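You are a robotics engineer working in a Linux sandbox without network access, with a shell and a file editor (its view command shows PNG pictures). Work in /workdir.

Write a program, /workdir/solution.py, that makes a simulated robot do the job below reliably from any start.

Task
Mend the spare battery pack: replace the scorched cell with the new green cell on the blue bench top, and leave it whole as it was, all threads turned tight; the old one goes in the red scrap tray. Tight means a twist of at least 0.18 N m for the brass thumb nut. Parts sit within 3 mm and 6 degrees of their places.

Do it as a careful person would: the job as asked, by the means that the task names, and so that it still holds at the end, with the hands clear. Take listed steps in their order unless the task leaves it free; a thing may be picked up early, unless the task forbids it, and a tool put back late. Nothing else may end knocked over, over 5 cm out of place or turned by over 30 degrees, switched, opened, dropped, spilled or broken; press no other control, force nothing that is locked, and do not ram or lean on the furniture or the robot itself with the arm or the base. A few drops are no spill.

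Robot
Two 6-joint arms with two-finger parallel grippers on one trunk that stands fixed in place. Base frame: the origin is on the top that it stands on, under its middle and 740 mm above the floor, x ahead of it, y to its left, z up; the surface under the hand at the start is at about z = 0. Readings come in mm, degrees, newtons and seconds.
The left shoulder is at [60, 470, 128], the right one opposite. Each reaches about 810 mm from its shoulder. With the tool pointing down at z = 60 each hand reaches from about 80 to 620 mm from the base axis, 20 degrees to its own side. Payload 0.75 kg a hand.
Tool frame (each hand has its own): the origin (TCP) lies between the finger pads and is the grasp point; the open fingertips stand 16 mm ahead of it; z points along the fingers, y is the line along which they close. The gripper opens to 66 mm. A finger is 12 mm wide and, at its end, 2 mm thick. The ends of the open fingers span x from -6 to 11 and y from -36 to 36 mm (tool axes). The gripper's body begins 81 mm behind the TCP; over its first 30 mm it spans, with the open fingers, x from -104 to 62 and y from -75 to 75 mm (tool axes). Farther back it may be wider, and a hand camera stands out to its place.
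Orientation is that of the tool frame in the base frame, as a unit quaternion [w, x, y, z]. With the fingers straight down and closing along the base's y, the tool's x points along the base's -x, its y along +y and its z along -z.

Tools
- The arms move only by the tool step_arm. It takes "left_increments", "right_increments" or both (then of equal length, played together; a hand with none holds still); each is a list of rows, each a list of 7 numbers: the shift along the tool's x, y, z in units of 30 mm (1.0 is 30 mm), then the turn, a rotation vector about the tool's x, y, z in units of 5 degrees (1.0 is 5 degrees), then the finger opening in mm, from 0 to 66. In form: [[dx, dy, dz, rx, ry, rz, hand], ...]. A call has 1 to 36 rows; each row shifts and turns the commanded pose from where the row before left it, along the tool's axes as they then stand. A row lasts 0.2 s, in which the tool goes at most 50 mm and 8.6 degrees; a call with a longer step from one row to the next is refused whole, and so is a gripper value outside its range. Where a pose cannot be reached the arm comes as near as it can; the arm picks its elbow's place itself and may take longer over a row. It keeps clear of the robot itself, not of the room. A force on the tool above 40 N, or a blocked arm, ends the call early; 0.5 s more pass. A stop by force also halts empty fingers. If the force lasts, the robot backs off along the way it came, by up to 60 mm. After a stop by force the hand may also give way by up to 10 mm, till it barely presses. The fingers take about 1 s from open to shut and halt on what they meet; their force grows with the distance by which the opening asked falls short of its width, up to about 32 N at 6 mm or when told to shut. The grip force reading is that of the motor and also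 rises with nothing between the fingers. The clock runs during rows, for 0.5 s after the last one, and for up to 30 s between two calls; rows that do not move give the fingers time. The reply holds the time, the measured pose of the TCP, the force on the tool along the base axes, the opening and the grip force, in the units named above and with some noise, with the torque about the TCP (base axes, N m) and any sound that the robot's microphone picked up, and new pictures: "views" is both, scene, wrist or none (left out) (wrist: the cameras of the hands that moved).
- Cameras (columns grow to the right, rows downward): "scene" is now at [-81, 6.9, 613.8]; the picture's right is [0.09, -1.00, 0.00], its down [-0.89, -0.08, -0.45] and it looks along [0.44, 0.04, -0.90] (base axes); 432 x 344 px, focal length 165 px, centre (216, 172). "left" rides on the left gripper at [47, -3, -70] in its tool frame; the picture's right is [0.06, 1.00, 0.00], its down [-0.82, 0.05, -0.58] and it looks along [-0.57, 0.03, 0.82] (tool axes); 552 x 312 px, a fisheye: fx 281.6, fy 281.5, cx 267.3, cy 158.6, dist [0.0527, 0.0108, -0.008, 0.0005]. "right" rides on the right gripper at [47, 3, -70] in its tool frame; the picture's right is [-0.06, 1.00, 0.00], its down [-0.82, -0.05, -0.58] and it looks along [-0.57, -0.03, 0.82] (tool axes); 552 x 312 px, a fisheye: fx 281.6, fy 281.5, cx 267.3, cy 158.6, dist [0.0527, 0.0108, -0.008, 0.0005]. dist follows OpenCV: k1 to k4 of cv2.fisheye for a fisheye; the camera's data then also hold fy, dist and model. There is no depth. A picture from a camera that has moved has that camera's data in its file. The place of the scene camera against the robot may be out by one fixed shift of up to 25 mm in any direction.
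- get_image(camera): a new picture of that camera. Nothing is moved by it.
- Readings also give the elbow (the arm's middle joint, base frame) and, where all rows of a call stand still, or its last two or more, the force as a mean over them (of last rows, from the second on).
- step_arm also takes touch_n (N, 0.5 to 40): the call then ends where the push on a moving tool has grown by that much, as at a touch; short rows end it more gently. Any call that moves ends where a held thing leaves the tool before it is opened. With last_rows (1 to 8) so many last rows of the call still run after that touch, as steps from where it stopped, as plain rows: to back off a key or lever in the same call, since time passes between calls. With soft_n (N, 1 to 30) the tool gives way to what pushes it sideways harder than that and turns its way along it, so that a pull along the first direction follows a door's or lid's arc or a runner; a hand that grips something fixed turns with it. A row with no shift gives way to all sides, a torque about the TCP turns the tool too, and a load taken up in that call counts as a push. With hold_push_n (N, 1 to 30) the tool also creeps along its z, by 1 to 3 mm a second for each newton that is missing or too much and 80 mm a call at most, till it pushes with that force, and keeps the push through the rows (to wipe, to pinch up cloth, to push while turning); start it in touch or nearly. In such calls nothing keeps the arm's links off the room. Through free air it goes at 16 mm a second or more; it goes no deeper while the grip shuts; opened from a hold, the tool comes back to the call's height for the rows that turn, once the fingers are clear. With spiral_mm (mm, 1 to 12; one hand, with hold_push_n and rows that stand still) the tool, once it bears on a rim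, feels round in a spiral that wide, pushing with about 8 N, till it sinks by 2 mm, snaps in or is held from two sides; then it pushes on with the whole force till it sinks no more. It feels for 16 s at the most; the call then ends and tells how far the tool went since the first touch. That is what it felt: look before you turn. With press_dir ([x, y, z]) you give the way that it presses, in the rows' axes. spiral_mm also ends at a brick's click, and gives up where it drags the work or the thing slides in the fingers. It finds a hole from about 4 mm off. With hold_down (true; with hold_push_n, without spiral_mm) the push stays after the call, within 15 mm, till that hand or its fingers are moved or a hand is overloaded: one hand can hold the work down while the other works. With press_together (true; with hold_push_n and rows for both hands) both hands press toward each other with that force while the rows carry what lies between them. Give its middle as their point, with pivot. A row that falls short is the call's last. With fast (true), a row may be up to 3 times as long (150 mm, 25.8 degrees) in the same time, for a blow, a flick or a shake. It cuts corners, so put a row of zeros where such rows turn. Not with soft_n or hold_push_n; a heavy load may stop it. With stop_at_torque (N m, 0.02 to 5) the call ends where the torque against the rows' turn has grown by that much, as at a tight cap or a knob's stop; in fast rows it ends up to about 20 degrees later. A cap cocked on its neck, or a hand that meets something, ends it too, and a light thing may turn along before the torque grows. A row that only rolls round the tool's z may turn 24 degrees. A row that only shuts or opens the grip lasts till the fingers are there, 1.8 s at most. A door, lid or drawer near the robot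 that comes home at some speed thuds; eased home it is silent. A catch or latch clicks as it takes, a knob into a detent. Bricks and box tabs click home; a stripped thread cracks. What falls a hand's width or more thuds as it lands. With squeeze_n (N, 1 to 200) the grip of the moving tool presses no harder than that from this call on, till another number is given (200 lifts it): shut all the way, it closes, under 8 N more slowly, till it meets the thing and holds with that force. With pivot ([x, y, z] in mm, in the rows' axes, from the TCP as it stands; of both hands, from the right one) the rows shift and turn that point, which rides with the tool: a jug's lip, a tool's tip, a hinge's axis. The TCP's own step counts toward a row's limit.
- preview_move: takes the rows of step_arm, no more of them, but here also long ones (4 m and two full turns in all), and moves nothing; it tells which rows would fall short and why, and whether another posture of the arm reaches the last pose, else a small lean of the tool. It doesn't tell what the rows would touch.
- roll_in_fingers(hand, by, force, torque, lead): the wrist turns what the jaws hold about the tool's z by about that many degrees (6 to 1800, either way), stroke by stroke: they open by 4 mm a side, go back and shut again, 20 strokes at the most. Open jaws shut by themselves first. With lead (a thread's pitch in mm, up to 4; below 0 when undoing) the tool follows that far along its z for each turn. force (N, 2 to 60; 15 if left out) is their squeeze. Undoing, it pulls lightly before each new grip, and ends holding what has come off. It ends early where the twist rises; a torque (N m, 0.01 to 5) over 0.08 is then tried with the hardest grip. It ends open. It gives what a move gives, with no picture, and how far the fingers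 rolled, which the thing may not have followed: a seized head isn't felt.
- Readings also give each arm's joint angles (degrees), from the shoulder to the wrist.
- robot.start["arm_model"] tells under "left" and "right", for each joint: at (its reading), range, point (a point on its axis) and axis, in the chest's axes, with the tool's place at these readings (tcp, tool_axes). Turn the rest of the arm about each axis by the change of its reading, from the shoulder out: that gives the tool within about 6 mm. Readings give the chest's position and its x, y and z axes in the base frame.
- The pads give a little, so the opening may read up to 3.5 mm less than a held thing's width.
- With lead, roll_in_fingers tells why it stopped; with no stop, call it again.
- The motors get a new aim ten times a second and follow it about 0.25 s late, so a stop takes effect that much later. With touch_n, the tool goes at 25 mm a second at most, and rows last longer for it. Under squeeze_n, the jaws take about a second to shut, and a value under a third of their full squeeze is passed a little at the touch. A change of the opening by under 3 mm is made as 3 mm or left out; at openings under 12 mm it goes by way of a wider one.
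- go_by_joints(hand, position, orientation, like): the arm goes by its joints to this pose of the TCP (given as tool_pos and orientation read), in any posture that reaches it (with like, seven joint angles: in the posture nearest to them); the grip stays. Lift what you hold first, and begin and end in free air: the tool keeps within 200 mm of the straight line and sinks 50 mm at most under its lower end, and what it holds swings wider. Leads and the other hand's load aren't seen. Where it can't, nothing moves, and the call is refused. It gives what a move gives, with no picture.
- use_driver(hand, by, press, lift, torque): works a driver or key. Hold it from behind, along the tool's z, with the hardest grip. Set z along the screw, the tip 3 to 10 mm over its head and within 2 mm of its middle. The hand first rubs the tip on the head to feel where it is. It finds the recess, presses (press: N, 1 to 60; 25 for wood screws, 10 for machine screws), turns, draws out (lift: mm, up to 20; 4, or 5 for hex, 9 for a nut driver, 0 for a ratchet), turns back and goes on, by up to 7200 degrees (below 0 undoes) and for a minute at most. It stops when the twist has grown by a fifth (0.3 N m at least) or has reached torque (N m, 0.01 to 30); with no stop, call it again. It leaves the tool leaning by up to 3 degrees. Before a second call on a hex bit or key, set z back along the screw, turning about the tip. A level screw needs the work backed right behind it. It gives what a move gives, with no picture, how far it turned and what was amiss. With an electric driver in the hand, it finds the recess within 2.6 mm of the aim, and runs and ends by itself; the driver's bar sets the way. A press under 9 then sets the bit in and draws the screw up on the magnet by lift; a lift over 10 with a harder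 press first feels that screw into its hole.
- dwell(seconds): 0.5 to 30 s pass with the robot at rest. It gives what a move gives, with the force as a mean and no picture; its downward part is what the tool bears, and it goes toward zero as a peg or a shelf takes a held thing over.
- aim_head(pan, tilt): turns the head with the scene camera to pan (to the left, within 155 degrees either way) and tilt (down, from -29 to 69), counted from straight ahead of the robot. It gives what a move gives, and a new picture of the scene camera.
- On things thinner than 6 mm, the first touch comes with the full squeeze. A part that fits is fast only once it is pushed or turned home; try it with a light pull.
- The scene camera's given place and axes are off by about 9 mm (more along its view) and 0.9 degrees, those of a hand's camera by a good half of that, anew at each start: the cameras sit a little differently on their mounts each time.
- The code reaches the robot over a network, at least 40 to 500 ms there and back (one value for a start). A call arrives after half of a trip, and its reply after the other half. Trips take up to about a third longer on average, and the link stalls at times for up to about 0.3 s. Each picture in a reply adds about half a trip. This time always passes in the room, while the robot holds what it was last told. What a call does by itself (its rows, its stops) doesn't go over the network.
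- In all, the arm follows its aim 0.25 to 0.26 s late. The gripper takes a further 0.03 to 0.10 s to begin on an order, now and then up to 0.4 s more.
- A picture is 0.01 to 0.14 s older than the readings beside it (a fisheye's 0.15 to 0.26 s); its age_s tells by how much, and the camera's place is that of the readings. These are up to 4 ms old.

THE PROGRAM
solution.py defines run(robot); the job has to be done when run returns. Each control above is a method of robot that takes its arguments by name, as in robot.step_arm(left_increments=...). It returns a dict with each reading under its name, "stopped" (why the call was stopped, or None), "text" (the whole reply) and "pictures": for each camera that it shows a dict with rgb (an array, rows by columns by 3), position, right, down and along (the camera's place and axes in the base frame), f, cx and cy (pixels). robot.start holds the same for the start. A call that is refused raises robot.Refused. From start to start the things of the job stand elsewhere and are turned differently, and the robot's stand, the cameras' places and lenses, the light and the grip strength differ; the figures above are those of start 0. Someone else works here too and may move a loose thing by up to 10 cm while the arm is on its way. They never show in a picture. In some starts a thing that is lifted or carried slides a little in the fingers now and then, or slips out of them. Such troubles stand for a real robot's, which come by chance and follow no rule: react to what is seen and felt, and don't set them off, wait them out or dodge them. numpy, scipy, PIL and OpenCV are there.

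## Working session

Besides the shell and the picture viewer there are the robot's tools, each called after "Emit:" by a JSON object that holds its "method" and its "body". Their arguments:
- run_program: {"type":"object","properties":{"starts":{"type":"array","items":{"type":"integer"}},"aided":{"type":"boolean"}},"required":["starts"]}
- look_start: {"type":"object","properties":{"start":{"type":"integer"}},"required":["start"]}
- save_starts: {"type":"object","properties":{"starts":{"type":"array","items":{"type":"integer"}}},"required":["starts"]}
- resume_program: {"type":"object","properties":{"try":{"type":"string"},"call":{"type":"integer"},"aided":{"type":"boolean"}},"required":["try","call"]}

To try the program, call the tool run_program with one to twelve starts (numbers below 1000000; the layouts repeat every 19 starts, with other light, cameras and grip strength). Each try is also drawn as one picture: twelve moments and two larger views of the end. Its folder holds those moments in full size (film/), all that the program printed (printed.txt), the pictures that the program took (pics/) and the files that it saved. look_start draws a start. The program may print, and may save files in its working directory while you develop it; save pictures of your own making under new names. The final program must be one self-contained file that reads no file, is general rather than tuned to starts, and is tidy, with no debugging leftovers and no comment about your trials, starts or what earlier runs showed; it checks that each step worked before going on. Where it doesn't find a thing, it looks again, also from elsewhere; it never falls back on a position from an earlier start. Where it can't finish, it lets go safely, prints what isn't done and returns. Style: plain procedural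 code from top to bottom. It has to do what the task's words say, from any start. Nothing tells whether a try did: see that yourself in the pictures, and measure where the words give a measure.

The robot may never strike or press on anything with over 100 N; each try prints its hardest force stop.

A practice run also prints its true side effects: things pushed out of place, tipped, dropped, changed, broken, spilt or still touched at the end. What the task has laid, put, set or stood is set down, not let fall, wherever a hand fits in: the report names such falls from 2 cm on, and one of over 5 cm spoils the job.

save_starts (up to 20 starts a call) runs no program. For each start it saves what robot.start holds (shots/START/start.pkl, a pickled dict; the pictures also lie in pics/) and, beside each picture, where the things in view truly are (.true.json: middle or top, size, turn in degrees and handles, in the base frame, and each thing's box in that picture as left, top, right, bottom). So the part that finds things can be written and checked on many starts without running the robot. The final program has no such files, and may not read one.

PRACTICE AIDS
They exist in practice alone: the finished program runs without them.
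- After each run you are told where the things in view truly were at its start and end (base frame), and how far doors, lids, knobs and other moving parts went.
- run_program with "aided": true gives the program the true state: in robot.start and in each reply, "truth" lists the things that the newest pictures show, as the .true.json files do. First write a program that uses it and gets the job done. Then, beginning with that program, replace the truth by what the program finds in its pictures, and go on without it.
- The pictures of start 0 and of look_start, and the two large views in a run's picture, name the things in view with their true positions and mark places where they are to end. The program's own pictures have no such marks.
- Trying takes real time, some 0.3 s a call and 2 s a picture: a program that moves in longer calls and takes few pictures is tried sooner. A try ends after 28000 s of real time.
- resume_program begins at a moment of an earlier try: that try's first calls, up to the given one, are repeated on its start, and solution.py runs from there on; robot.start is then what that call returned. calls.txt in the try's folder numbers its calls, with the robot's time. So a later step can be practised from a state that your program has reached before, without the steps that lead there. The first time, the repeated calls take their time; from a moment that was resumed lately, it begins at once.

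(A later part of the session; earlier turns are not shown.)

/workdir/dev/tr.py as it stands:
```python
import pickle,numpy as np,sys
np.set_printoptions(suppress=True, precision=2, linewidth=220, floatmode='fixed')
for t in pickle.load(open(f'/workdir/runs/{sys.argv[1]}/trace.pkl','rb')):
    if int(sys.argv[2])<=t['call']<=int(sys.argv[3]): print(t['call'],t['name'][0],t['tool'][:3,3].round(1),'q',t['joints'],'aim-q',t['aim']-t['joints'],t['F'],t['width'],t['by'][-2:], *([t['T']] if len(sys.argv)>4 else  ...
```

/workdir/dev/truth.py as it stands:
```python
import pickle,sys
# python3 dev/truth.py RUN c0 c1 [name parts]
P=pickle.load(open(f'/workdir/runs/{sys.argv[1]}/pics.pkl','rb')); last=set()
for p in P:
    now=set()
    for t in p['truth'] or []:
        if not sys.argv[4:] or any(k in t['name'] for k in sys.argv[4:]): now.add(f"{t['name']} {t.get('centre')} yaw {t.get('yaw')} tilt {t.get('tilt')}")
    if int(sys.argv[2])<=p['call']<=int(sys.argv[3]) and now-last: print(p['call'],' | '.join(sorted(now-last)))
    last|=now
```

```bash
cd /workdir; for s in 1000 1002 1004 1006 1007 1009 1010 117; do echo "--- $s"; grep -E "==|####|TRUTH|below|AGAIN|STOP|FAKE|TEXT|REFUSED" runs/035_start$s/log.txt | cut -c1-250; done
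```

```text
--- 1000
== 0 look call 0 t 0.0 cpu 0
== 1 off call 19 t 49.6 cpu 17
== 2 topple call 79 t 199.0 cpu 34
  [79] #### mode 5
  [123] FAKE [180.  20.] is [247.58 312.52]
== 3 check call 123 t 277.4 cpu 39
  [131] below [180.  20.] []
  [137] below [105. 150.] []
  [144] below [ 175. -130.] []
  [151] below [255. 160.] []
  [157] below [230. 310.] [(193, 249.0, 312.0, 12.0, -0.0), (189, 250.0, 313.0, 12.0, -0.0), (188, 250.0, 313.0, 11.0, -0.0), (144, 240.0, 294.0, 12.0, 0.0), (132, 241.0, 294.0, 11.0, -0.0), (114, 248.0, 313.0, 13.0, -0.0), (100, 239.0, 294.0, 11.0, 
  [186] below [247.59 312.46] [(246, 242.0, 316.0, 11.0, 0.0), (242, 242.0, 316.0, 12.0, 0.0), (241, 243.0, 317.0, 11.0, 0.0), (150, 243.0, 316.0, 12.0, 0.0), (121, 234.0, 298.0, 12.0, 0.0), (118, 233.0, 297.0, 13.0, 0.0), (114, 233.0, 298.0, 12.0, 0
  [248] below [248.36 312.33] [(242, 249.0, 312.0, -3.0, 1.0), (232, 248.0, 311.0, -2.0, 1.0), (232, 249.0, 311.0, -3.0, 1.0), (176, 249.0, 312.0, 16.0, -1.0), (168, 248.0, 311.0, 17.0, -1.0), (166, 249.0, 311.0, 17.0, -1.0), (78, 252.0, 320.0, 14.0,
  [249] TRUTH [([253.0, 306.0, 8.0], 0), ([14.0, 109.0, 124.0], 0)] mine [248.76 311.65   4.94] [-0.  0.  1.]
== 4 topple call 249 t 588.4 cpu 138
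  [249] #### mode 3
  [266] TEXT heard: thud
== 5 check call 267 t 619.9 cpu 140
  [275] below [ 89.48 233.94] []
  [281] below [220. 160.] [(169, 223.0, 176.0, 13.0, 0.0), (165, 224.0, 175.0, 13.0, 0.0), (163, 224.0, 175.0, 13.0, 0.0), (132, 225.0, 180.0, 12.0, 0.0), (130, 225.0, 181.0, 12.0, -0.0), (129, 225.0, 181.0, 12.0, -0.0), (123, 235.0, 176.0, 21.0, -1.
  [313] below [248.02 312.65] [(142, 249.0, 311.0, 13.0, 0.0), (142, 244.0, 303.0, 21.0, -1.0), (136, 245.0, 304.0, 21.0, -1.0), (128, 240.0, 294.0, 10.0, 0.0), (124, 245.0, 304.0, -0.0, 1.0), (124, 245.0, 304.0, -0.0, 1.0), (123, 239.0, 293.0, 10.0,
  [353] ! AGAIN the nut cannot be found
  [354] TEXT left hand out of reach, approached as far as the arm can: row 18 (row 18: the arm would meet the robot's body; short by 20.0 mm and 3.0 degrees)
  [355] TEXT left hand out of reach, approached as far as the arm can: row 2 (row 2: the arm would meet the robot's body; short by 22.0 mm and 4.0 degrees)
  [355] ! AGAIN the left arm is held up on its way
  [356] TEXT left hand out of reach, approached as far as the arm can: row 2 (row 2: the arm would meet the robot's body; short by 20.0 mm and 3.0 degrees)
  [357] TEXT left hand out of reach, approached as far as the arm can: row 2 (row 2: the arm would meet the robot's body; short by 21.0 mm and 3.0 degrees)
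  [357] ! AGAIN the left arm is held up on its way
  [358] TEXT left hand out of reach, approached as far as the arm can: row 2 (row 2: the arm would meet the robot's body; short by 21.0 mm and 3.0 degrees)
  [359] TEXT left hand out of reach, approached as far as the arm can: row 2 (row 2: the arm would meet the robot's body; short by 19.0 mm and 2.0 degrees)
  [359] ! AGAIN the left arm is held up on its way
  [360] TEXT left hand out of reach, approached as far as the arm can: row 2 (row 2: the arm would meet the robot's body; short by 19.0 mm and 2.0 degrees)
  [361] TEXT left hand out of reach, approached as far as the arm can: row 2 (row 2: the arm would meet the robot's body; short by 21.0 mm and 2.0 degrees)
  [361] ! AGAIN the left arm is held up on its way
  [362] TEXT left hand out of reach, approached as far as the arm can: row 2 (row 2: the arm would meet the robot's body; short by 20.0 mm and 2.0 degrees)
  [363] TEXT left hand out of reach, approached as far as the arm can: row 2 (row 2: the arm would meet the robot's body; short by 22.0 mm and 3.0 degrees)
  [363] STOPPED the left arm is held up on its way File "solution.py", line 1872, in persist
--- 1002
== 0 look call 0 t 0.0 cpu 1
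== 1 off call 19 t 56.0 cpu 18
== 2 topple call 79 t 217.5 cpu 37
  [79] #### mode 5
  [121] FAKE [205. 215.] is [319.01 492.56]
== 3 check call 121 t 294.2 cpu 43
  [129] below [205. 215.] [(42, 352.0, 148.0, 131.0, 0.0)]
  [188] ! AGAIN the nut cannot be found
  [212] ! AGAIN the nut cannot be found
  [212] ! AGAIN the left arm cannot reach [734.  -2. 215.]
  [212] ! AGAIN the left arm cannot reach [734.  -2. 215.]
  [212] ! AGAIN the left arm cannot reach [734.  -2. 215.]
  [212] STOPPED the left arm cannot reach [734.  -2. 215.] tion.py", line 1769, in right_nut
--- 1004
== 0 look call 0 t 0.0 cpu 1
== 1 off call 19 t 53.3 cpu 17
== 2 topple call 80 t 210.4 cpu 42
  [80] #### mode 1
  [129] below [ 77.17 270.21] [(102, 78.0, 270.0, 13.0, 0.0), (98, 78.0, 270.0, 13.0, -0.0), (83, 59.0, 264.0, 13.0, 0.0), (81, 59.0, 264.0, 13.0, 0.0), (63, 62.0, 261.0, 13.0, 0.0)]
== 3 check call 148 t 336.5 cpu 58
  [155] below [ 77.24 269.9 ] [(160, 76.0, 270.0, 15.0, -1.0), (159, 76.0, 270.0, 15.0, -1.0), (96, 75.0, 269.0, -2.0, 1.0), (94, 86.0, 273.0, 9.0, -0.0), (92, 86.0, 272.0, 10.0, -0.0), (86, 83.0, 278.0, 8.0, 0.0), (86, 66.0, 266.0, 9.0, 0.0)]
  [184] below [ 77.34 271.82] [(154, 78.0, 272.0, 15.0, -1.0), (152, 77.0, 273.0, 15.0, -1.0), (139, 78.0, 272.0, -4.0, 1.0), (93, 85.0, 280.0, 8.0, 0.0), (90, 87.0, 275.0, 9.0, -0.0), (90, 87.0, 275.0, 9.0, -0.0), (89, 68.0, 268.0, 10.0, 0.0)]
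  [216] below [ 78.02 270.85] [(107, 82.0, 268.0, 13.0, 0.0), (107, 83.0, 268.0, 13.0, 0.0), (86, 64.0, 262.0, 13.0, 0.0), (85, 64.0, 262.0, 13.0, 0.0)]
  [245] below [ 77.39 270.75] [(169, 78.0, 271.0, -0.0, 1.0), (166, 79.0, 271.0, -1.0, 1.0), (104, 78.0, 271.0, 19.0, -1.0), (81, 69.0, 267.0, 13.0, 0.0), (79, 69.0, 267.0, 13.0, 0.0), (78, 88.0, 274.0, 13.0, 0.0), (76, 88.0, 273.0, 14.0, 0.0)]
  [246] TRUTH [([74.0, 272.0, 8.0], 0), ([219.0, 12.0, 124.0], 0)] mine [ 78.23 271.16   7.58] [-0.  0.  1.]
== 4 topple call 246 t 548.2 cpu 101
  [246] #### mode 3
  [263] TEXT heard: thud
== 5 check call 264 t 578.3 cpu 103
  [272] below [223.32 153.76] [(132, 290.0, 166.0, 13.0, 0.0), (129, 290.0, 166.0, 13.0, 0.0), (113, 290.0, 164.0, 13.0, -0.0), (93, 289.0, 168.0, 15.0, 0.0), (86, 309.0, 170.0, 12.0, -0.0), (85, 310.0, 169.0, 12.0, -0.0), (81, 310.0, 170.0, 11.0, -0
  [305] below [ 77.66 270.99] [(107, 79.0, 266.0, 13.0, 0.0), (107, 78.0, 266.0, 13.0, 0.0), (87, 60.0, 259.0, 13.0, 0.0), (86, 60.0, 260.0, 13.0, 0.0), (55, 62.0, 257.0, 12.0, 0.0), (54, 62.0, 256.0, 13.0, -0.0)]
  [334] below [ 77.7  270.66] [(165, 78.0, 271.0, -0.0, 1.0), (163, 79.0, 271.0, -0.0, 1.0), (103, 78.0, 271.0, 20.0, -1.0), (69, 67.0, 272.0, 13.0, 0.0), (68, 88.0, 274.0, 15.0, 0.0), (66, 68.0, 267.0, 13.0, 0.0), (65, 68.0, 267.0, 13.0, 0.0)]
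  [335] TRUTH [([74.0, 272.0, 8.0], 0), ([219.0, 12.0, 124.0], 0)] mine [ 78.36 270.72   7.93] [-0.  0.  1.]
== 6 back call 335 t 741.0 cpu 150
--- 1006
== 0 look call 0 t 0.0 cpu 0
== 1 off call 19 t 49.1 cpu 17
== 2 topple call 79 t 194.3 cpu 34
  [79] #### mode 1
  [131] below [291.36 470.26] [(210, 292.0, 470.0, 13.0, 0.0), (203, 291.0, 471.0, 12.0, -0.0), (162, 292.0, 470.0, 12.0, -0.0), (119, 291.0, 450.0, 12.0, 0.0), (113, 291.0, 450.0, 14.0, 0.0), (95, 292.0, 449.0, 11.0, -0.0), (81, 288.0, 454.0, 14.0, 
== 3 check call 150 t 319.7 cpu 50
  [159] below [290.25 469.51] [(212, 290.0, 469.0, 15.0, -1.0), (211, 291.0, 468.0, -5.0, 1.0), (211, 291.0, 468.0, 15.0, -1.0), (205, 290.0, 468.0, 15.0, -1.0), (174, 291.0, 469.0, -3.0, 1.0), (174, 290.0, 468.0, -3.0, 1.0), (114, 286.0, 457.0, 8.0,
  [178] STOP left stopped (left hand): the held thing left the tool; the commanded pose is now the measured one [0.2, -0.4, -1.6]
  [178] ! AGAIN the nut slipped out of the left hand
  [187] below [289.54 470.13] [(217, 291.0, 471.0, 15.0, -1.0), (217, 291.0, 470.0, 15.0, -1.0), (214, 291.0, 470.0, -4.0, 1.0), (214, 292.0, 470.0, -4.0, 1.0), (214, 291.0, 470.0, 15.0, -1.0), (174, 291.0, 470.0, -3.0, 1.0), (119, 286.0, 460.0, 9.0,
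  [201] ! AGAIN the nut slipped out of the left hand
  [209] below [292.02 470.67] [(71, 263.0, 608.0, 15.0, -1.0), (71, 263.0, 609.0, 16.0, -1.0), (55, 264.0, 607.0, -3.0, 1.0), (51, 265.0, 598.0, 7.0, -0.0), (45, 269.0, 615.0, 10.0, 0.0), (45, 263.0, 617.0, 8.0, 0.0), (45, 258.0, 596.0, 11.0, 0.0)]
  [241] below [290.2  469.26] [(237, 290.0, 470.0, 15.0, -1.0), (232, 290.0, 469.0, 15.0, -1.0), (222, 290.0, 469.0, 16.0, -1.0), (184, 290.0, 470.0, -2.0, 1.0), (180, 290.0, 469.0, -2.0, 1.0), (140, 290.0, 470.0, -1.0, 1.0), (123, 299.0, 463.0, 8.0,
  [275] below [291.27 470.9 ] [(228, 296.0, 470.0, 13.0, 0.0), (221, 296.0, 471.0, 12.0, -0.0), (163, 296.0, 471.0, 12.0, -0.0), (120, 297.0, 449.0, 14.0, -0.0), (117, 296.0, 450.0, 12.0, -0.0), (109, 297.0, 450.0, 13.0, -0.0), (92, 299.0, 452.0, 14.
  [324] ! AGAIN the hand does not get round the nut
  [352] below [289.85 469.91] [(208, 290.0, 468.0, 12.0, -0.0), (206, 291.0, 469.0, 12.0, -0.0), (205, 290.0, 469.0, 12.0, -0.0), (128, 290.0, 449.0, 14.0, 0.0), (123, 291.0, 449.0, 14.0, 0.0), (105, 290.0, 449.0, 13.0, 0.0), (73, 287.0, 450.0, 14.0,
  [397] ! AGAIN the hand does not get round the nut
  [426] below [289.86 470.27] [(202, 290.0, 469.0, 13.0, -0.0), (200, 291.0, 469.0, 13.0, -0.0), (200, 290.0, 469.0, 12.0, -0.0), (118, 290.0, 449.0, 13.0, 0.0), (83, 291.0, 450.0, 15.0, 0.0), (83, 291.0, 450.0, 15.0, 0.0), (65, 293.0, 451.0, 14.0, 0
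  [473] ! AGAIN the hand does not get round the nut
  [501] below [289.96 470.05] [(228, 291.0, 468.0, 13.0, 0.0), (221, 291.0, 469.0, 13.0, 0.0), (214, 290.0, 469.0, 12.0, -0.0), (125, 290.0, 448.0, 12.0, 0.0), (123, 290.0, 448.0, 14.0, 0.0), (121, 291.0, 448.0, 13.0, 0.0), (62, 291.0, 456.0, 18.0, -
  [539] STOPPED the hand does not get round the nut Traceback (most recent call last):
--- 1007
== 0 look call 0 t 0.0 cpu 1
== 1 off call 19 t 78.5 cpu 61
== 2 topple call 79 t 226.1 cpu 84
  [79] #### mode 5
  [123] FAKE [350. 450.] is [115.65 262.23]
== 3 check call 123 t 291.7 cpu 88
  [131] below [350. 450.] []
  [137] below [275. 320.] []
  [143] below [275. 580.] []
  [149] below [345. 185.] []
  [155] below [145. 245.] [(183, 115.0, 263.0, 12.0, 0.0), (181, 115.0, 262.0, 13.0, 0.0), (180, 115.0, 262.0, 12.0, 0.0), (110, 95.0, 263.0, 16.0, 0.0), (84, 96.0, 260.0, 13.0, -0.0), (83, 95.0, 262.0, 13.0, -0.0), (80, 98.0, 265.0, 13.0, -0.0)]
  [185] below [115.71 262.47] [(247, 115.0, 259.0, 12.0, 0.0), (246, 115.0, 259.0, 13.0, 0.0), (242, 115.0, 260.0, 13.0, 0.0), (153, 94.0, 259.0, 13.0, -0.0), (150, 95.0, 259.0, 13.0, -0.0), (149, 95.0, 259.0, 14.0, -0.0), (102, 116.0, 254.0, 15.0, -
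  [216] below [116.46 262.32] [(237, 113.0, 263.0, -2.0, 1.0), (235, 112.0, 263.0, -2.0, 1.0), (234, 112.0, 263.0, -1.0, 1.0), (169, 112.0, 262.0, 18.0, -1.0), (93, 102.0, 256.0, 11.0, 0.0), (75, 113.0, 250.0, 13.0, 0.0), (75, 113.0, 250.0, 13.0, 0.0
  [217] TRUTH [([117.0, 264.0, 8.0], 0), ([166.0, -39.0, 124.0], 0)] mine [112.94 263.11   5.7 ] [ 0.   -0.01  1.  ]
== 4 topple call 217 t 528.5 cpu 158
  [217] #### mode 3
  [235] TEXT heard: thud
== 5 check call 236 t 557.7 cpu 160
  [244] below [202.82  97.78] [(161, 302.0, 87.0, 15.0, -1.0), (159, 302.0, 87.0, 16.0, -1.0), (156, 302.0, 87.0, 16.0, -1.0), (123, 302.0, 88.0, -4.0, 1.0), (120, 301.0, 87.0, -4.0, 1.0), (115, 302.0, 87.0, -4.0, 1.0), (107, 290.0, 87.0, 10.0, -0.0)
  [275] below [116.29 261.7 ] [(279, 115.0, 262.0, 15.0, -1.0), (279, 116.0, 262.0, 14.0, -1.0), (277, 115.0, 261.0, 15.0, -1.0), (140, 120.0, 249.0, 11.0, 0.0), (135, 120.0, 251.0, 10.0, 0.0), (135, 124.0, 267.0, 11.0, -0.0), (132, 115.0, 262.0, -3.
  [306] below [115.94 262.23] [(237, 116.0, 262.0, 12.0, 0.0), (236, 116.0, 262.0, 12.0, 0.0), (229, 116.0, 262.0, 13.0, 0.0), (134, 94.0, 261.0, 12.0, -0.0), (133, 96.0, 262.0, 13.0, -0.0), (130, 96.0, 261.0, 14.0, -0.0), (93, 99.0, 265.0, 14.0, 0.0
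  [338] below [116.7  261.75] [(238, 112.0, 262.0, -1.0, 1.0), (233, 113.0, 262.0, -2.0, 1.0), (228, 112.0, 261.0, -2.0, 1.0), (159, 112.0, 261.0, 18.0, -1.0), (111, 113.0, 263.0, 16.0, -1.0), (99, 100.0, 261.0, 11.0, 0.0), (74, 102.0, 261.0, 14.0, 0
  [339] TRUTH [([117.0, 263.0, 8.0], 0), ([166.0, -39.0, 124.0], 0)] mine [112.03 261.77   6.69] [ 0.   -0.01  1.  ]
== 6 back call 339 t 804.0 cpu 240
--- 1009
== 0 look call 0 t 0.0 cpu 1
== 1 off call 19 t 82.5 cpu 63
== 2 topple call 81 t 264.0 cpu 84
  [81] #### mode 5
  [93] STOP left stopped in row 10 (left hand): the held thing left the tool; the commanded pose is now the measured one [-1.3, -1.1, -1.0]
  [93] ! AGAIN the nut slipped out of the left hand
  [101] below [298.83 658.5 ] [(40, 262.0, 760.0, 12.0, -0.0), (38, 262.0, 764.0, 12.0, 0.0), (37, 261.0, 762.0, 12.0, -0.0), (31, 275.0, 749.0, 13.0, -0.0), (28, 263.0, 765.0, 12.0, -0.0), (28, 267.0, 769.0, 11.0, -0.0), (27, 277.0, 759.0, 10.0, -0.
  [149] below [289.21 490.67] [(199, 290.0, 490.0, 13.0, -0.0), (194, 290.0, 490.0, 13.0, -0.0), (190, 289.0, 490.0, 12.0, -0.0), (111, 292.0, 470.0, 14.0, 0.0), (109, 291.0, 470.0, 13.0, 0.0), (108, 292.0, 470.0, 14.0, 0.0), (85, 294.0, 489.0, 14.0,
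  [180] below [289.94 490.09] [(196, 289.0, 489.0, -1.0, 1.0), (192, 290.0, 489.0, -1.0, 1.0), (192, 289.0, 489.0, -2.0, 1.0), (96, 289.0, 490.0, 16.0, -1.0), (73, 288.0, 499.0, 15.0, -0.0), (71, 289.0, 499.0, 15.0, 0.0), (71, 291.0, 479.0, 15.0, 0.0
  [180] #### mode 5
  [223] FAKE [295. 190.] is [289.22 489.95]
== 3 check call 223 t 569.1 cpu 126
  [231] below [295. 190.] []
  [237] below [145. 185.] [(47, 217.0, 122.0, 130.0, 0.0), (43, 216.0, 122.0, 130.0, 0.0)]
  [265] ! AGAIN the nut cannot be found
  [287] ! AGAIN the nut cannot be found
  [309] ! AGAIN the nut cannot be found
  [331] ! AGAIN the nut cannot be found
  [351] ! AGAIN the nut cannot be found
  [373] STOPPED the nut cannot be found Traceback (most recent call last):
--- 1010
== 0 look call 0 t 0.0 cpu 0
== 1 off call 19 t 48.8 cpu 17
== 2 topple call 78 t 196.3 cpu 39
  [78] #### mode 1
  [131] below [255.37 521.67] [(141, 256.0, 522.0, 12.0, 0.0), (134, 256.0, 522.0, 12.0, 0.0), (102, 256.0, 502.0, 13.0, -0.0), (102, 255.0, 503.0, 14.0, 0.0), (66, 251.0, 521.0, 13.0, 0.0), (64, 252.0, 522.0, 15.0, -0.0), (57, 252.0, 504.0, 12.0, 0.
== 3 check call 150 t 322.9 cpu 51
  [157] below [253.54 521.46] [(168, 255.0, 520.0, 15.0, -1.0), (167, 255.0, 521.0, 15.0, -1.0), (94, 257.0, 510.0, 9.0, 0.0), (92, 256.0, 510.0, 9.0, 0.0), (85, 264.0, 528.0, 11.0, 0.0), (83, 261.0, 528.0, 11.0, -0.0), (81, 250.0, 530.0, 9.0, 0.0)]
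  [186] below [253.22 521.72] [(181, 254.0, 521.0, 15.0, -1.0), (177, 254.0, 522.0, 15.0, -1.0), (95, 256.0, 511.0, 9.0, 0.0), (94, 256.0, 511.0, 9.0, 0.0), (92, 255.0, 531.0, 11.0, -0.0), (90, 263.0, 517.0, 12.0, -0.0), (90, 255.0, 531.0, 11.0, -0.0
  [217] below [253.5  521.89] [(136, 254.0, 522.0, 12.0, -0.0), (133, 254.0, 522.0, 12.0, -0.0), (111, 254.0, 502.0, 12.0, 0.0), (104, 253.0, 502.0, 12.0, 0.0), (76, 258.0, 523.0, 15.0, 0.0), (73, 258.0, 522.0, 15.0, 0.0), (70, 250.0, 504.0, 12.0, 0.
  [264] ! AGAIN the hand does not get round the nut
  [299] below [252.73 522.04] [(130, 254.0, 522.0, 11.0, -0.0), (130, 254.0, 522.0, 11.0, 0.0), (114, 254.0, 503.0, 14.0, -0.0), (107, 255.0, 502.0, 13.0, 0.0), (88, 251.0, 503.0, 13.0, 0.0), (77, 249.0, 520.0, 13.0, 0.0), (67, 250.0, 503.0, 12.0, -0
  [333] below [253.6  522.21] [(158, 254.0, 519.0, -1.0, 1.0), (154, 254.0, 519.0, -1.0, 1.0), (99, 254.0, 519.0, 19.0, -1.0), (80, 264.0, 525.0, 11.0, 0.0), (79, 255.0, 509.0, 13.0, 0.0), (78, 250.0, 528.0, 13.0, 0.0), (77, 254.0, 528.0, 14.0, 0.0)]
  [334] TRUTH [([246.0, 518.0, 8.0], 0), ([161.0, 26.0, 124.0], 0)] mine [254.13 519.07   7.03] [-0.  0.  1.]
== 4 topple call 334 t 704.5 cpu 102
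  [334] #### mode 3
  [351] TEXT heard: thud
== 5 check call 352 t 737.9 cpu 104
  [360] below [187.54 171.14] [(119, 249.0, 174.0, -1.0, 1.0), (118, 249.0, 174.0, -1.0, 1.0), (116, 249.0, 174.0, -1.0, 1.0), (65, 240.0, 174.0, 12.0, -0.0), (64, 240.0, 174.0, 12.0, -0.0), (63, 240.0, 174.0, 12.0, -0.0), (62, 250.0, 173.0, 18.0, -1
  [361] TRUTH [([242.0, 173.0, 8.0], 0), ([161.0, 26.0, 124.0], 0)] mine [249.26 173.64   7.12] [0. 0. 1.]
== 6 back call 361 t 778.2 cpu 128
--- 117
== 0 look call 0 t 0.0 cpu 1
== 1 off call 19 t 49.4 cpu 18
== 2 topple call 79 t 200.2 cpu 43
  [79] #### mode 5
  [123] FAKE [225. 255.] is [241.46 554.52]
== 3 check call 123 t 275.9 cpu 49
  [131] below [225. 255.] []
  [137] below [ 95. 180.] [(35, 183.0, 36.0, 130.0, 0.0), (33, 182.0, 36.0, 129.0, -0.0)]
  [183] ! AGAIN the nut cannot be found
  [196] STOP left stopped in row 23 (left hand): the force on the tool passed its limit at 43 N (the readings are from after the [3.2, -4.5, -5.8]
  [196] ! AGAIN the left arm is held up on its way
  [197] STOP left stopped in row 6 (left hand): the force on the tool passed its limit at 41 N (the readings are from after the  [4.0, -7.6, -9.0]
  [197] ! AGAIN the left arm is held up on its way
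  [198] STOP left stopped in row 6 (left hand): the force on the tool passed its limit at 41 N (the readings are from after the  [5.8, -8.7, -8.1]
  [198] ! AGAIN the left arm is held up on its way
  [199] STOP left stopped in row 6 (left hand): the force on the tool passed its limit at 42 N (the readings are from after the  [0.2, -0.8, 2.1]
  [199] ! AGAIN the nut slipped out of the left hand
  [207] below [228.39 247.  ] []
  [213] below [180. 105.] []
  [219] below [280. 390.] [(56, 243.0, 557.0, 11.0, 0.0), (47, 247.0, 537.0, 11.0, -0.0), (46, 247.0, 537.0, 11.0, -0.0), (39, 251.0, 539.0, 11.0, 0.0), (38, 251.0, 539.0, 12.0, -0.0), (32, 259.0, 548.0, 11.0, -0.0), (32, 242.0, 537.0, 12.0, -0.0)]
  [247] below [241.65 554.21] [(138, 242.0, 554.0, 12.0, 0.0), (137, 242.0, 554.0, 12.0, 0.0), (99, 245.0, 534.0, 12.0, -0.0), (97, 247.0, 535.0, 13.0, 0.0), (80, 242.0, 536.0, 12.0, -0.0), (72, 242.0, 536.0, 12.0, 0.0), (72, 239.0, 553.0, 13.0, -0.0
  [308] below [241.79 555.01] [(147, 240.0, 567.0, -1.0, 1.0), (145, 241.0, 566.0, -1.0, 1.0), (96, 240.0, 567.0, 19.0, -1.0), (82, 248.0, 559.0, 14.0, 0.0), (80, 229.0, 565.0, 11.0, 0.0), (80, 248.0, 559.0, 14.0, 0.0), (76, 241.0, 556.0, 14.0, 0.0)]
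  [309] TRUTH [([234.0, 564.0, 8.0], 0), ([237.0, 191.0, 124.0], 0)] mine [240.39 566.59   7.2 ] [-0.  0.  1.]
== 4 topple call 309 t 777.5 cpu 203
  [309] #### mode 1
  [358] below [241.91 554.2 ] [(124, 252.0, 552.0, 12.0, -0.0), (122, 252.0, 552.0, 12.0, -0.0), (95, 253.0, 533.0, 14.0, 0.0), (90, 255.0, 533.0, 13.0, 0.0), (83, 250.0, 534.0, 12.0, 0.0), (81, 249.0, 534.0, 12.0, 0.0), (76, 254.0, 553.0, 13.0, -0.0
  [374] REFUSED hop
== 5 check call 377 t 894.7 cpu 214
  [384] below [241.78 554.53] [(183, 242.0, 554.0, 15.0, -1.0), (178, 242.0, 554.0, 15.0, -1.0), (107, 250.0, 547.0, 11.0, 0.0), (100, 238.0, 562.0, 11.0, 0.0), (96, 236.0, 563.0, 9.0, 0.0), (95, 246.0, 545.0, 11.0, 0.0), (89, 251.0, 563.0, 10.0, -0.
  [413] below [241.7  555.09] [(192, 242.0, 556.0, 15.0, -1.0), (190, 242.0, 556.0, 15.0, -1.0), (128, 242.0, 556.0, -4.0, 1.0), (106, 249.0, 549.0, 11.0, 0.0), (104, 249.0, 549.0, 11.0, -0.0), (100, 245.0, 546.0, 9.0, 0.0), (95, 237.0, 564.0, 11.0, 
  [422] REFUSED hop
  [423] TEXT left hand out of reach, approached as far as the arm can: row 3 (row 3: the arm would meet the robot's body; short by 3.0 mm and 0.0 degrees)
  [430] REFUSED hop
  [431] TEXT left hand out of reach, approached as far as the arm can: row 3 (row 3: the arm would meet the robot's body; short by 4.0 mm and 0.0 degrees)
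  [438] REFUSED hop
  [439] TEXT left hand out of reach, approached as far as the arm can: row 3 (row 3: the arm would meet the robot's body; short by 5.0 mm and 0.0 degrees)
  [448] REFUSED hop
  [449] REFUSED hop
  [450] REFUSED hop
  [451] REFUSED hop
  [474] below [242.29 555.05] [(136, 241.0, 558.0, 12.0, 0.0), (136, 241.0, 558.0, 12.0, 0.0), (105, 244.0, 539.0, 14.0, -0.0), (105, 245.0, 539.0, 14.0, -0.0), (89, 240.0, 540.0, 13.0, -0.0), (75, 239.0, 540.0, 13.0, -0.0), (71, 245.0, 558.0, 14.0, 
  [503] below [241.97 554.53] [(141, 241.0, 566.0, -1.0, 1.0), (139, 241.0, 565.0, -1.0, 1.0), (101, 240.0, 566.0, 18.0, -1.0), (99, 240.0, 565.0, 18.0, -1.0), (86, 244.0, 555.0, 13.0, 0.0), (80, 230.0, 570.0, 11.0, 0.0), (78, 235.0, 574.0, 13.0, 0.0
  [504] TRUTH [([234.0, 563.0, 8.0], 0), ([237.0, 191.0, 124.0], 0)] mine [240.8  565.73   6.5 ] [0. 0. 1.]
== 6 back call 504 t 1121.9 cpu 246
```

```bash
cd /workdir; python3 dev/truth.py 035_start1000 265 330 nut; awk -F'[][]' '$2>=275 && $2<=356' runs/035_start1000/log.txt | cut -c1-170; python3 dev/tr.py 035_start1000 345 357
```

```text
265 brass thumb nut [93.0, 230.0, 156.0] yaw -172.0 tilt 0
271 brass thumb nut [237.0, 171.0, 11.0] yaw -167.0 tilt 39
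292 brass thumb nut [238.0, 172.0, 11.0] yaw -163.0 tilt 40
294 brass thumb nut [237.0, 172.0, 40.0] yaw -163.0 tilt 40
298 brass thumb nut [250.0, 299.0, 42.0] yaw 85.0 tilt 41
309 brass thumb nut [250.0, 300.0, 11.0] yaw 87.0 tilt 40
  [275] below [ 89.48 233.94] []
  [281] below [220. 160.] [(169, 223.0, 176.0, 13.0, 0.0), (165, 224.0, 175.0, 13.0, 0.0), (163, 224.0, 175.0, 13.0, 0.0), (132, 225.0, 180.0, 12.0, 0.0), (130, 225.0, 18
  [285] l nut [223.5 175.5  13.4] 89.6 d [ 0.34 -0.7   0.52 -0.    0.16 -1.53] 0.50/0.98/19 0.49/0.99/19 0.38/-0.02/11
  [286] l settle 0 [-0.57  0.07  0.08 -0.04  0.15  0.27] F [0.6, -1.0, 3.7]
  [287] l nut [224.3 175.8  12.5] 87.2 d [ 0.99  0.58 -1.33  0.    0.11 -2.36] 0.51/0.84/19 0.32/0.61/8 0.33/0.56/8
  [289] l settle glide [-0.33 -0.77  0.28  0.02 -0.17 -0.12] F [1.4, -0.3, 2.4]
  [290] l settle 1 [-0.58  0.35 -0.28 -0.03  0.24 -0.23] F [2.4, -2.5, 0.1]
  [292] l hold nut w 24.4 NO 0.34/0.72/8 0.36/0.78/9 0.35/0.72/9
  [294] l hold nut w 24.4 NO 0.33/0.78/7 0.34/0.79/8 0.33/0.79/7
  [298] l hold nut w 24.4 NO 0.29/0.72/5 0.29/0.73/6 0.29/0.73/5
  [302] l settle glide [ 0.42  0.12  0.64  0.02 -0.09  0.06] F [1.3, -0.9, 2.7]
  [313] below [248.02 312.65] [(142, 249.0, 311.0, 13.0, 0.0), (142, 244.0, 303.0, 21.0, -1.0), (136, 245.0, 304.0, 21.0, -1.0), (128, 240.0, 294.0, 10.0, 0.0), (124, 245
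  [317] l nut [249.7 312.1  12.5] -28.3 d [ 1.19  1.02 -0.27  0.3  -0.16 -0.63] 0.50/1.00/20 0.52/1.00/21 0.00/1.00/0
  [318] l settle 0 [-0.15 -0.3   0.05 -0.11  0.05 -0.52] F [0.2, -1.2, 2.5]
  [319] l NO nut 0.49/1.00/19 0.49/1.00/19 0.00/1.00/0
  [322] l nut [250.1 312.2  12.6] -28.0 d [ 0.31 -0.16  0.25 -0.11  0.06  0.26] 0.53/1.00/23 0.53/1.00/23 0.00/1.00/0
  [323] l settle 1 [ 0.11 -0.56  1.07 -0.28 -0.11 -0.04] F [-0.4, -0.9, 2.2]
  [324] l NO nut 0.44/1.00/16 0.44/1.00/16 0.00/0.43/0
  [327] l nut [250.2 312.3  12.2] -28.7 d [ 0.03  0.09 -0.38  0.11 -0.06 -0.78] 0.51/1.00/21 0.43/0.65/15 0.16/-0.27/2
  [328] l settle 0 [ 0.8   0.23 -0.1  -0.28 -0.   -0.12] F [1.2, -1.3, 2.5]
  [329] l NO nut 0.44/1.00/15 0.44/1.00/15 0.12/-0.04/0
  [332] l NO nut 0.46/1.00/18 0.46/1.00/18 0.00/1.00/0
  [335] l NO nut 0.45/0.59/21 0.45/0.59/21
  [335] l NO nut 0.45/0.59/21 0.45/0.59/21 0.00/1.00/0
  [337] l NO nut 0.47/0.45/19 0.41/0.49/15
  [337] l NO nut 0.41/0.49/15 0.44/0.44/18 0.57/-0.32/16
  [339] l NO nut 0.00/1.00/0 0.00/1.00/0 0.00/0.90/0
  [339] l NO nut 0.00/1.00/0 0.00/0.53/0 0.00/1.00/0
  [341] l NO nut 0.00/0.00/0
  [341] l NO nut 0.00/0.89/0 0.00/0.00/0
  [343] l NO nut 0.62/0.64/5 0.62/0.58/5 0.00/0.35/0
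  [343] l NO nut 0.62/0.64/5 0.62/0.64/5 0.27/0.00/2
  [345] l NO nut 0.00/0.00/0
  [345] l NO nut 0.50/0.04/19 0.00/1.00/0 0.00/0.00/0
  [347] l NO nut 0.00/0.00/0
  [347] l NO nut 0.58/0.67/5 0.00/0.00/0
  [349] l NO nut 0.00/0.00/0
  [349] l nut [-71.   61.7  13.2] -30.8 d [-321.05 -250.75    1.25   -0.19    0.11   -2.04] 0.55/0.61/25 0.48/0.69/23 0.31/0.55/8
  [351] l NO nut 0.00/-0.50/0
  [353] l NO nut 0.00/0.00/0
  [353] l NO nut 0.00/1.00/0 0.00/1.00/0 0.00/1.00/0
  [353] ! AGAIN the nut cannot be found
  [354] TEXT left hand out of reach, approached as far as the arm can: row 18 (row 18: the arm would meet the robot's body; short by 20.0 mm and 3.0 degrees)
  [355] TEXT left hand out of reach, approached as far as the arm can: row 2 (row 2: the arm would meet the robot's body; short by 22.0 mm and 4.0 degrees)
  [355] ! AGAIN the left arm is held up on its way
  [356] TEXT left hand out of reach, approached as far as the arm can: row 2 (row 2: the arm would meet the robot's body; short by 20.0 mm and 3.0 degrees)
345 l [229.50 118.60 306.20] q [ 63.11   8.44  63.49   4.19 106.37 -25.54] aim-q [ 0.04 -0.57 -0.20 -0.03 -0.18  0.23] [-3.5, 5.9, -3.1] 56.1 ['look', 'play']
346 l [279.90 418.70 305.00] q [ 12.18 -23.90  98.32   3.96 103.30  83.69] aim-q [-0.57 -0.64 -0.19  0.09  0.16 -0.28] [3.4, -0.9, 2.5] 56.1 ['follow', 'play']
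347 l [279.50 419.00 305.00] q [ 12.15 -23.99  98.38   3.94 103.29  83.79] aim-q [-0.53 -0.55 -0.25  0.12  0.16 -0.39] [3.5, -0.6, 2.7] 56.1 ['look', 'play']
348 l [150.10 220.00 305.60] q [ 69.01 -16.35  91.84   4.19 102.58 -79.19] aim-q [ 0.25 -0.07 -0.87 -0.04 -0.25 -0.12] [-1.2, 3.5, -3.3] 56.1 ['follow', 'play']
349 l [149.50 219.10 305.70] q [ 69.26 -16.26  91.73   4.10 102.55 -79.19] aim-q [ 0.00 -0.16 -0.76  0.05 -0.22 -0.11] [-0.9, 3.7, -2.9] 56.1 ['look', 'play']
350 l [-80.70 148.90 239.60] q [119.77  -1.33  89.79  -8.63  91.52 -11.81] aim-q [ 0.12 -0.33 -0.85 -0.25 -0.09  0.06] [2.0, 4.5, -1.8] 56.1 ['follow', 'play']
351 l [-80.80 148.50 239.90] q [119.75  -1.32  89.71  -8.64  91.50 -11.70] aim-q [ 0.15 -0.34 -0.77 -0.24 -0.07 -0.05] [2.4, 4.8, -2.0] 56.1 ['look', 'play']
352 l [298.70 201.80 305.60] q [ 47.30   1.78  72.29   3.99 104.30  18.77] aim-q [-0.12  0.15 -1.23  0.26  0.08  0.19] [-3.0, 3.7, -3.2] 56.1 ['follow', 'play']
353 l [299.10 201.50 306.00] q [ 47.30   1.89  72.06   3.99 104.39  18.78] aim-q [-0.11  0.04 -1.00  0.26 -0.01  0.19] [-2.3, 2.5, -2.6] 56.1 ['look', 'play']
354 l [-32.60  96.40 187.60] q [100.94  -2.76 101.40   8.01  67.51 -10.88] aim-q [ 4.75  8.97 -7.75  0.41 -4.24 -4.34] [1.1, 2.8, -0.3] 56.1 ['follow', 'play']
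355 l [-34.70  92.30 192.30] q [101.11  -2.64 100.50   8.01  67.33 -11.11] aim-q [ 4.57  8.85 -7.84  0.42 -4.06 -4.11] [0.7, 3.7, -1.6] 56.1 ['follow', 'play']
356 l [-36.80  87.10 198.80] q [101.12  -2.62  99.45   8.32  66.98 -11.18] aim-q [ 4.57  8.83 -6.80  0.11 -3.71 -4.04] [-0.1, 2.4, -1.2] 56.1 ['follow', 'play']
357 l [-38.00  83.90 202.40] q [101.31  -2.60  98.86   8.07  66.67 -11.11] aim-q [ 4.38  8.81 -6.21  0.12 -3.40 -4.11] [1.9, 6.6, -3.0] 56.1 ['follow', 'play']
```

```bash
cd /workdir; python3 dev/truth.py 035_start1006 150 330 nut; awk -F'[][]' '$2>=160 && $2<=330' runs/035_start1006/log.txt | cut -c1-150; echo; awk -F'[][]' '$2>=217 && $2<=264' runs/035_start1010/log.txt | cut -c1-150
```

```text
169 brass thumb nut [285.0, 473.0, 8.0] yaw -165.0 tilt 180
171 brass thumb nut [285.0, 474.0, 38.0] yaw -165.0 tilt 180
175 brass thumb nut [285.0, 475.0, 37.0] yaw 105.0 tilt 179
183 brass thumb nut [286.0, 475.0, 8.0] yaw 105.0 tilt 180
200 brass thumb nut [286.0, 475.0, 38.0] yaw 105.0 tilt 180
205 brass thumb nut [256.0, 612.0, 8.0] yaw 111.0 tilt 180
221 brass thumb nut [257.0, 612.0, 38.0] yaw 111.0 tilt 180
225 brass thumb nut [284.0, 474.0, 39.0] yaw 21.0 tilt 179
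237 brass thumb nut [285.0, 474.0, 8.0] yaw 21.0 tilt 180
254 brass thumb nut [286.0, 474.0, 8.0] yaw 21.0 tilt 180
256 brass thumb nut [285.0, 475.0, 37.0] yaw 20.0 tilt 180
260 brass thumb nut [285.0, 469.0, 41.0] yaw 0.0 tilt 90
271 brass thumb nut [291.0, 468.0, 13.0] yaw 1.0 tilt 90
  [163] l nut [289.5 469.3  16.4] 0.1 d [-0.56  0.05  1.74  0.26  0.07  0.01] 0.83/1.00/66 0.83/1.00/65 0.00/0.98/0
  [164] l settle 0 [ 1.06  0.5   0.7  -0.09 -0.23 -0.24] F [1.8, -0.1, 2.2]
  [165] l nut [289.9 469.4  16.3] 0.1 d [-0.58  0.16 -0.86  0.09  0.3   0.01] 0.80/1.00/61 0.80/1.00/61 0.14/0.64/0
  [167] l settle glide [-0.09  0.33  0.17  0.19  0.05 -0.02] F [1.3, 0.4, 1.5]
  [167] l settle 0 [-0.09  0.33  0.17  0.19  0.05 -0.02] F [1.3, 0.4, 1.5]
  [169] l hold nut w 24.3 [-0.27  0.08  0.24 -0.07 -0.44  0.  ] 0.78/0.98/69
  [171] l hold nut w 24.3 [-0.14 -0.    0.27 -0.16 -0.08 -0.  ] 0.76/0.98/65
  [175] l hold nut w 24.3 [-0.01 -0.03 -0.03  0.09  0.02 -0.  ] 0.71/0.98/63 0.71/0.98/63 0.71/0.98/63
  [178] STOP left stopped (left hand): the held thing left the tool; the commanded pose is now the measured one [0.2, -0.4, -1.6]
  [178] ! AGAIN the nut slipped out of the left hand
  [187] below [289.54 470.13] [(217, 291.0, 471.0, 15.0, -1.0), (217, 291.0, 470.0, 15.0, -1.0), (214, 291.0, 470.0, -4.0, 1.0), (214, 292.0, 470.0, -
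  [191] l nut [290.  470.6  16.6] 0.0 d [-0.83 -0.01  1.86  0.2  -0.09 -0.  ] 0.83/1.00/65 0.84/1.00/67 0.00/1.00/0
  [193] l settle 1 [-0.1  -0.58 -0.04  0.07 -0.23 -0.02] F [1.2, 0.4, 2.2]
  [194] l nut [290.2 470.7  16.4] 0.0 d [-0.81  0.09 -0.94 -0.07  0.26  0.01] 0.75/1.00/53 0.75/1.00/53 0.00/0.80/0
  [196] l settle glide [ 0.08  0.08  0.53 -0.22  0.03  0.01] F [0.8, 0.5, 2.7]
  [196] l settle 0 [ 0.08  0.08  0.53 -0.22  0.03  0.01] F [0.8, 0.5, 2.7]
  [198] l hold nut w 24.3 [-0.26 -0.02  0.34 -0.14 -0.3  -0.  ] 0.79/0.98/72
  [200] l hold nut w 24.3 [-0.24  0.05  0.37  0.    0.09  0.  ] 0.78/0.99/69
  [201] ! AGAIN the nut slipped out of the left hand
  [209] below [292.02 470.67] [(71, 263.0, 608.0, 15.0, -1.0), (71, 263.0, 609.0, 16.0, -1.0), (55, 264.0, 607.0, -3.0, 1.0), (51, 265.0, 598.0, 7.0, 
  [213] l nut [262.2 607.5  16.4] 90.0 d [-0.95 -0.77  1.12  0.49 -0.01  0.  ] 0.85/1.00/68 0.85/1.00/68 0.00/1.00/0
  [214] l settle 0 [ 0.78  0.45  1.68 -0.01  0.04  0.06] F [1.5, 0.0, 2.9]
  [215] l nut [262.7 608.   16.3] 90.0 d [-1.04 -0.3  -1.37 -0.21  0.45 -0.  ] 0.78/1.00/57 0.78/1.00/57 0.00/0.77/0
  [217] l settle glide [ 0.1  -0.24  0.37 -0.01  0.02  0.01] F [1.1, 0.7, 2.1]
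  [217] l settle 0 [ 0.1  -0.24  0.37 -0.01  0.02  0.01] F [1.1, 0.7, 2.1]
  [219] l hold nut w 24.5 [-0.37 -0.35  0.35 -0.14 -0.44 -0.01] 0.77/1.00/69
  [221] l hold nut w 24.5 [-0.27  0.07  0.39  0.01  0.07  0.  ] 0.72/1.00/64 0.69/1.00/62 0.69/1.00/62
  [225] l hold nut w 24.5 [-0.08 -0.02  0.07  0.08  0.01  0.  ] 0.74/1.00/67 0.75/1.00/68 0.75/1.00/68
  [230] l settle glide [-0.   -0.65  1.33  0.1  -0.11  0.27] F [-0.8, 0.0, 7.3]
  [241] below [290.2  469.26] [(237, 290.0, 470.0, 15.0, -1.0), (232, 290.0, 469.0, 15.0, -1.0), (222, 290.0, 469.0, 16.0, -1.0), (184, 290.0, 470.0, 
  [245] l nut [289.9 470.9  16.2] 0.3 d [ 0.21  1.08  1.56 -0.1   0.24  0.  ] 0.69/1.00/45 0.69/1.00/45 0.00/0.72/0
  [247] l settle 1 [ 0.94  0.13  0.15  0.04 -0.09  0.04] F [2.7, -3.2, -1.1]
  [248] l nut [290.5 470.6  13.6] 0.3 d [ 0.5  -0.34 -2.6   0.44 -0.14 -0.  ] 0.82/1.00/61 0.82/1.00/61 0.23/0.78/1
  [249] l settle 1 [-0.05  0.73  0.15  0.01  0.05 -0.15] F [-0.3, -0.1, 1.7]
  [250] l nut [290.4 470.7  13.9] 0.3 d [ 0.42  0.11  1.15 -0.12 -0.16 -0.  ] 0.78/1.00/56 0.78/1.00/56 0.16/0.74/0
  [252] l settle glide [ 0.4   0.3   0.74  0.15  0.05 -0.08] F [0.0, -1.5, 2.1]
  [252] l settle 0 [ 0.4   0.3   0.74  0.15  0.05 -0.08] F [0.0, -1.5, 2.1]
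  [254] l hold nut w 24.7 [ 0.42  1.05 -0.16 -0.25 -0.03  0.03] 0.75/1.00/66
  [256] l hold nut w 24.7 [ 0.    0.07  0.14 -0.2   0.05 -0.16] 0.81/1.00/78
  [260] l hold nut w 24.5 [ 1.19 -0.29 -2.47  0.08  0.28 -0.  ] 0.79/1.00/71 0.78/1.00/69 0.76/1.00/68
  [264] l settle glide [ 1.07  0.99  2.65  0.01 -0.01  0.22] F [-0.1, 3.7, 10.2]
  [275] below [291.27 470.9 ] [(228, 296.0, 470.0, 13.0, 0.0), (221, 296.0, 471.0, 12.0, -0.0), (163, 296.0, 471.0, 12.0, -0.0), (120, 297.0, 449.0, 1
  [279] l NO nut 0.47/0.97/17 0.47/0.97/17 0.00/0.96/0
  [282] l nut [296.5 470.5  12.3] -1.1 d [ 0.25  0.14 -0.33  0.36 -0.01  0.12] 0.78/0.82/53 0.78/0.82/53
  [284] l nut [296.3 470.6  12.4] -0.1 d [-0.04 -0.27  0.4  -0.27  0.    0.95] 0.71/0.85/43 0.72/0.85/44
  [287] l NO nut 0.47/0.97/17 0.47/0.97/17 0.00/0.70/0
  [290] l nut [296.6 470.8  12.4] -0.8 d [ 0.46  0.24  0.11  0.27 -0.   -0.72] 0.87/0.87/64 0.87/0.87/64
  [292] l nut [296.1 470.5  12.5] 0.6 d [-0.46 -0.59  0.32 -0.26  0.    1.39] 0.75/0.98/48 0.73/0.98/45
  [295] l NO nut 0.46/0.97/17 0.46/0.97/17 0.00/0.60/0
  [298] l nut [295.9 470.2  12.4] 0.9 d [-0.1  -0.42  0.04  0.09  0.    0.31] 0.84/0.93/66 0.84/0.93/66
  [300] l nut [296.2 470.4  12.4] 0.9 d [ 0.46  0.16  0.21 -0.16 -0.    0.  ] 0.71/0.84/44 0.71/0.84/44
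  [303] l NO nut 0.49/0.98/19 0.49/0.98/19 0.00/0.94/0
  [306] l nut [296.5 470.3  12.3] -0.5 d [ 0.38 -0.12  0.09  0.24  0.   -1.46] 0.83/0.89/59 0.83/0.89/59 0.00/1.00/0
  [308] l nut [296.2 470.3  12.4] 0.4 d [-0.16 -0.06  0.4  -0.33  0.    0.95] 0.73/0.91/46 0.70/0.90/42
  [311] l NO nut 0.46/0.98/17 0.46/0.98/17 0.00/0.98/0
  [314] l nut [296.5 470.6  12.3] -0.8 d [ 0.51  0.28  0.16  0.32 -0.   -1.22] 0.86/0.85/61 0.86/0.85/61
  [316] l nut [296.2 470.5  12.4] -0.0 d [-0.23 -0.26  0.37 -0.29  0.    0.79] 0.72/0.90/45 0.73/0.89/46
  [319] l NO nut 0.49/1.00/19 0.49/1.00/19 0.00/0.79/0
  [322] l nut [296.2 470.4  12.4] -0.5 d [ 0.15 -0.1   0.27  0.21 -0.   -0.46] 0.88/0.82/64 0.88/0.82/64
  [324] l nut [296.  470.4  12.4] 0.2 d [-0.12 -0.19  0.12 -0.25  0.    0.68] 0.69/0.82/41 0.70/0.82/42
  [324] ! AGAIN the hand does not get round the nut
  [327] l nut [296.4 471.6  12.6] -0.9 d [ 0.64  1.24  0.53 -0.02  0.   -1.07] 0.86/0.63/59 0.86/0.63/59 0.00/0.48/0
  [328] l settle 0 [-0.17  0.56  0.67 -0.01 -0.16  0.32] F [0.7, -0.4, 2.1]
  [329] l nut [296.1 471.7  13. ] 0.2 d [-0.43  0.07  0.33 -0.29  0.    1.07] 0.82/0.45/53 0.81/0.45/53 0.00/0.51/0

  [217] below [253.5  521.89] [(136, 254.0, 522.0, 12.0, -0.0), (133, 254.0, 522.0, 12.0, -0.0), (111, 254.0, 502.0, 12.0, 0.0), (104, 253.0, 502.0, 1
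  [221] l NO nut 0.47/0.98/17 0.49/0.98/19 0.10/0.20/0
  [224] l nut [253.9 521.6  12.4] 0.4 d [-0.16 -0.38  0.76  0.04 -0.    1.27] 0.91/0.97/75 0.91/0.97/75
  [226] l nut [254.  522.   12.3] 0.5 d [ 0.19 -0.04 -0.01 -0.22 -0.   -0.04] 0.73/0.83/47 0.73/0.83/47
  [229] l NO nut 0.46/0.99/17 0.46/0.74/17 0.00/0.44/0
  [232] l nut [253.8 521.3  12.4] 1.2 d [-0.18 -0.52  0.5   0.29  0.    0.76] 0.93/0.99/71 0.93/0.99/71
  [234] l nut [253.5 522.2  12.3] 0.6 d [-0.23  0.29 -0.04 -0.43 -0.01 -0.61] 0.77/0.93/51 0.75/0.93/50
  [237] l NO nut 0.49/0.99/19 0.49/0.98/19 0.17/0.38/1
  [240] l nut [254.1 522.   12.1] -0.9 d [ 0.77  0.19  0.11  0.42 -0.   -1.48] 0.92/0.96/68 0.89/0.97/73
  [242] l nut [253.6 521.9  12.3] -0.8 d [-0.65 -0.46  0.7  -0.36  0.01  0.12] 0.77/0.86/51 0.77/0.86/51
  [245] l NO nut 0.50/0.98/19 0.50/0.99/19 0.16/1.00/0
  [248] l nut [253.7 521.5  12.5] -0.0 d [ 0.37 -0.11  0.58  0.28 -0.    0.77] 0.92/0.96/75 0.92/0.96/75
  [250] l nut [253.7 521.7  12.2] 1.1 d [-0.23 -0.29 -0.38 -0.3  -0.    1.15] 0.75/0.93/48 0.73/0.93/47
  [253] l NO nut 0.47/0.96/17 0.44/0.71/15 0.00/0.68/0
  [256] l nut [253.9 521.7  12.4] 0.1 d [ 0.47  0.12  0.56  0.26  0.   -1.09] 0.90/0.96/68 0.90/0.96/68
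  [258] l nut [253.9 521.9  12.3] -0.5 d [-0.09  0.05  0.07 -0.26  0.   -0.52] 0.74/0.89/49 0.75/0.89/50
  [261] l nut [253.5 523.5  12.3] -0.9 d [-0.24  1.93  0.45  0.45 -0.01 -0.39] 0.51/0.99/20 0.51/0.99/20 0.13/0.99/0
  [262] l settle 0 [ 1.29 -0.25  0.34 -0.03  0.11 -0.07] F [1.2, 0.0, 2.4]
  [263] l NO nut 0.47/1.00/17 0.47/1.00/17 0.27/0.19/2
  [264] ! AGAIN the hand does not get round the nut
```

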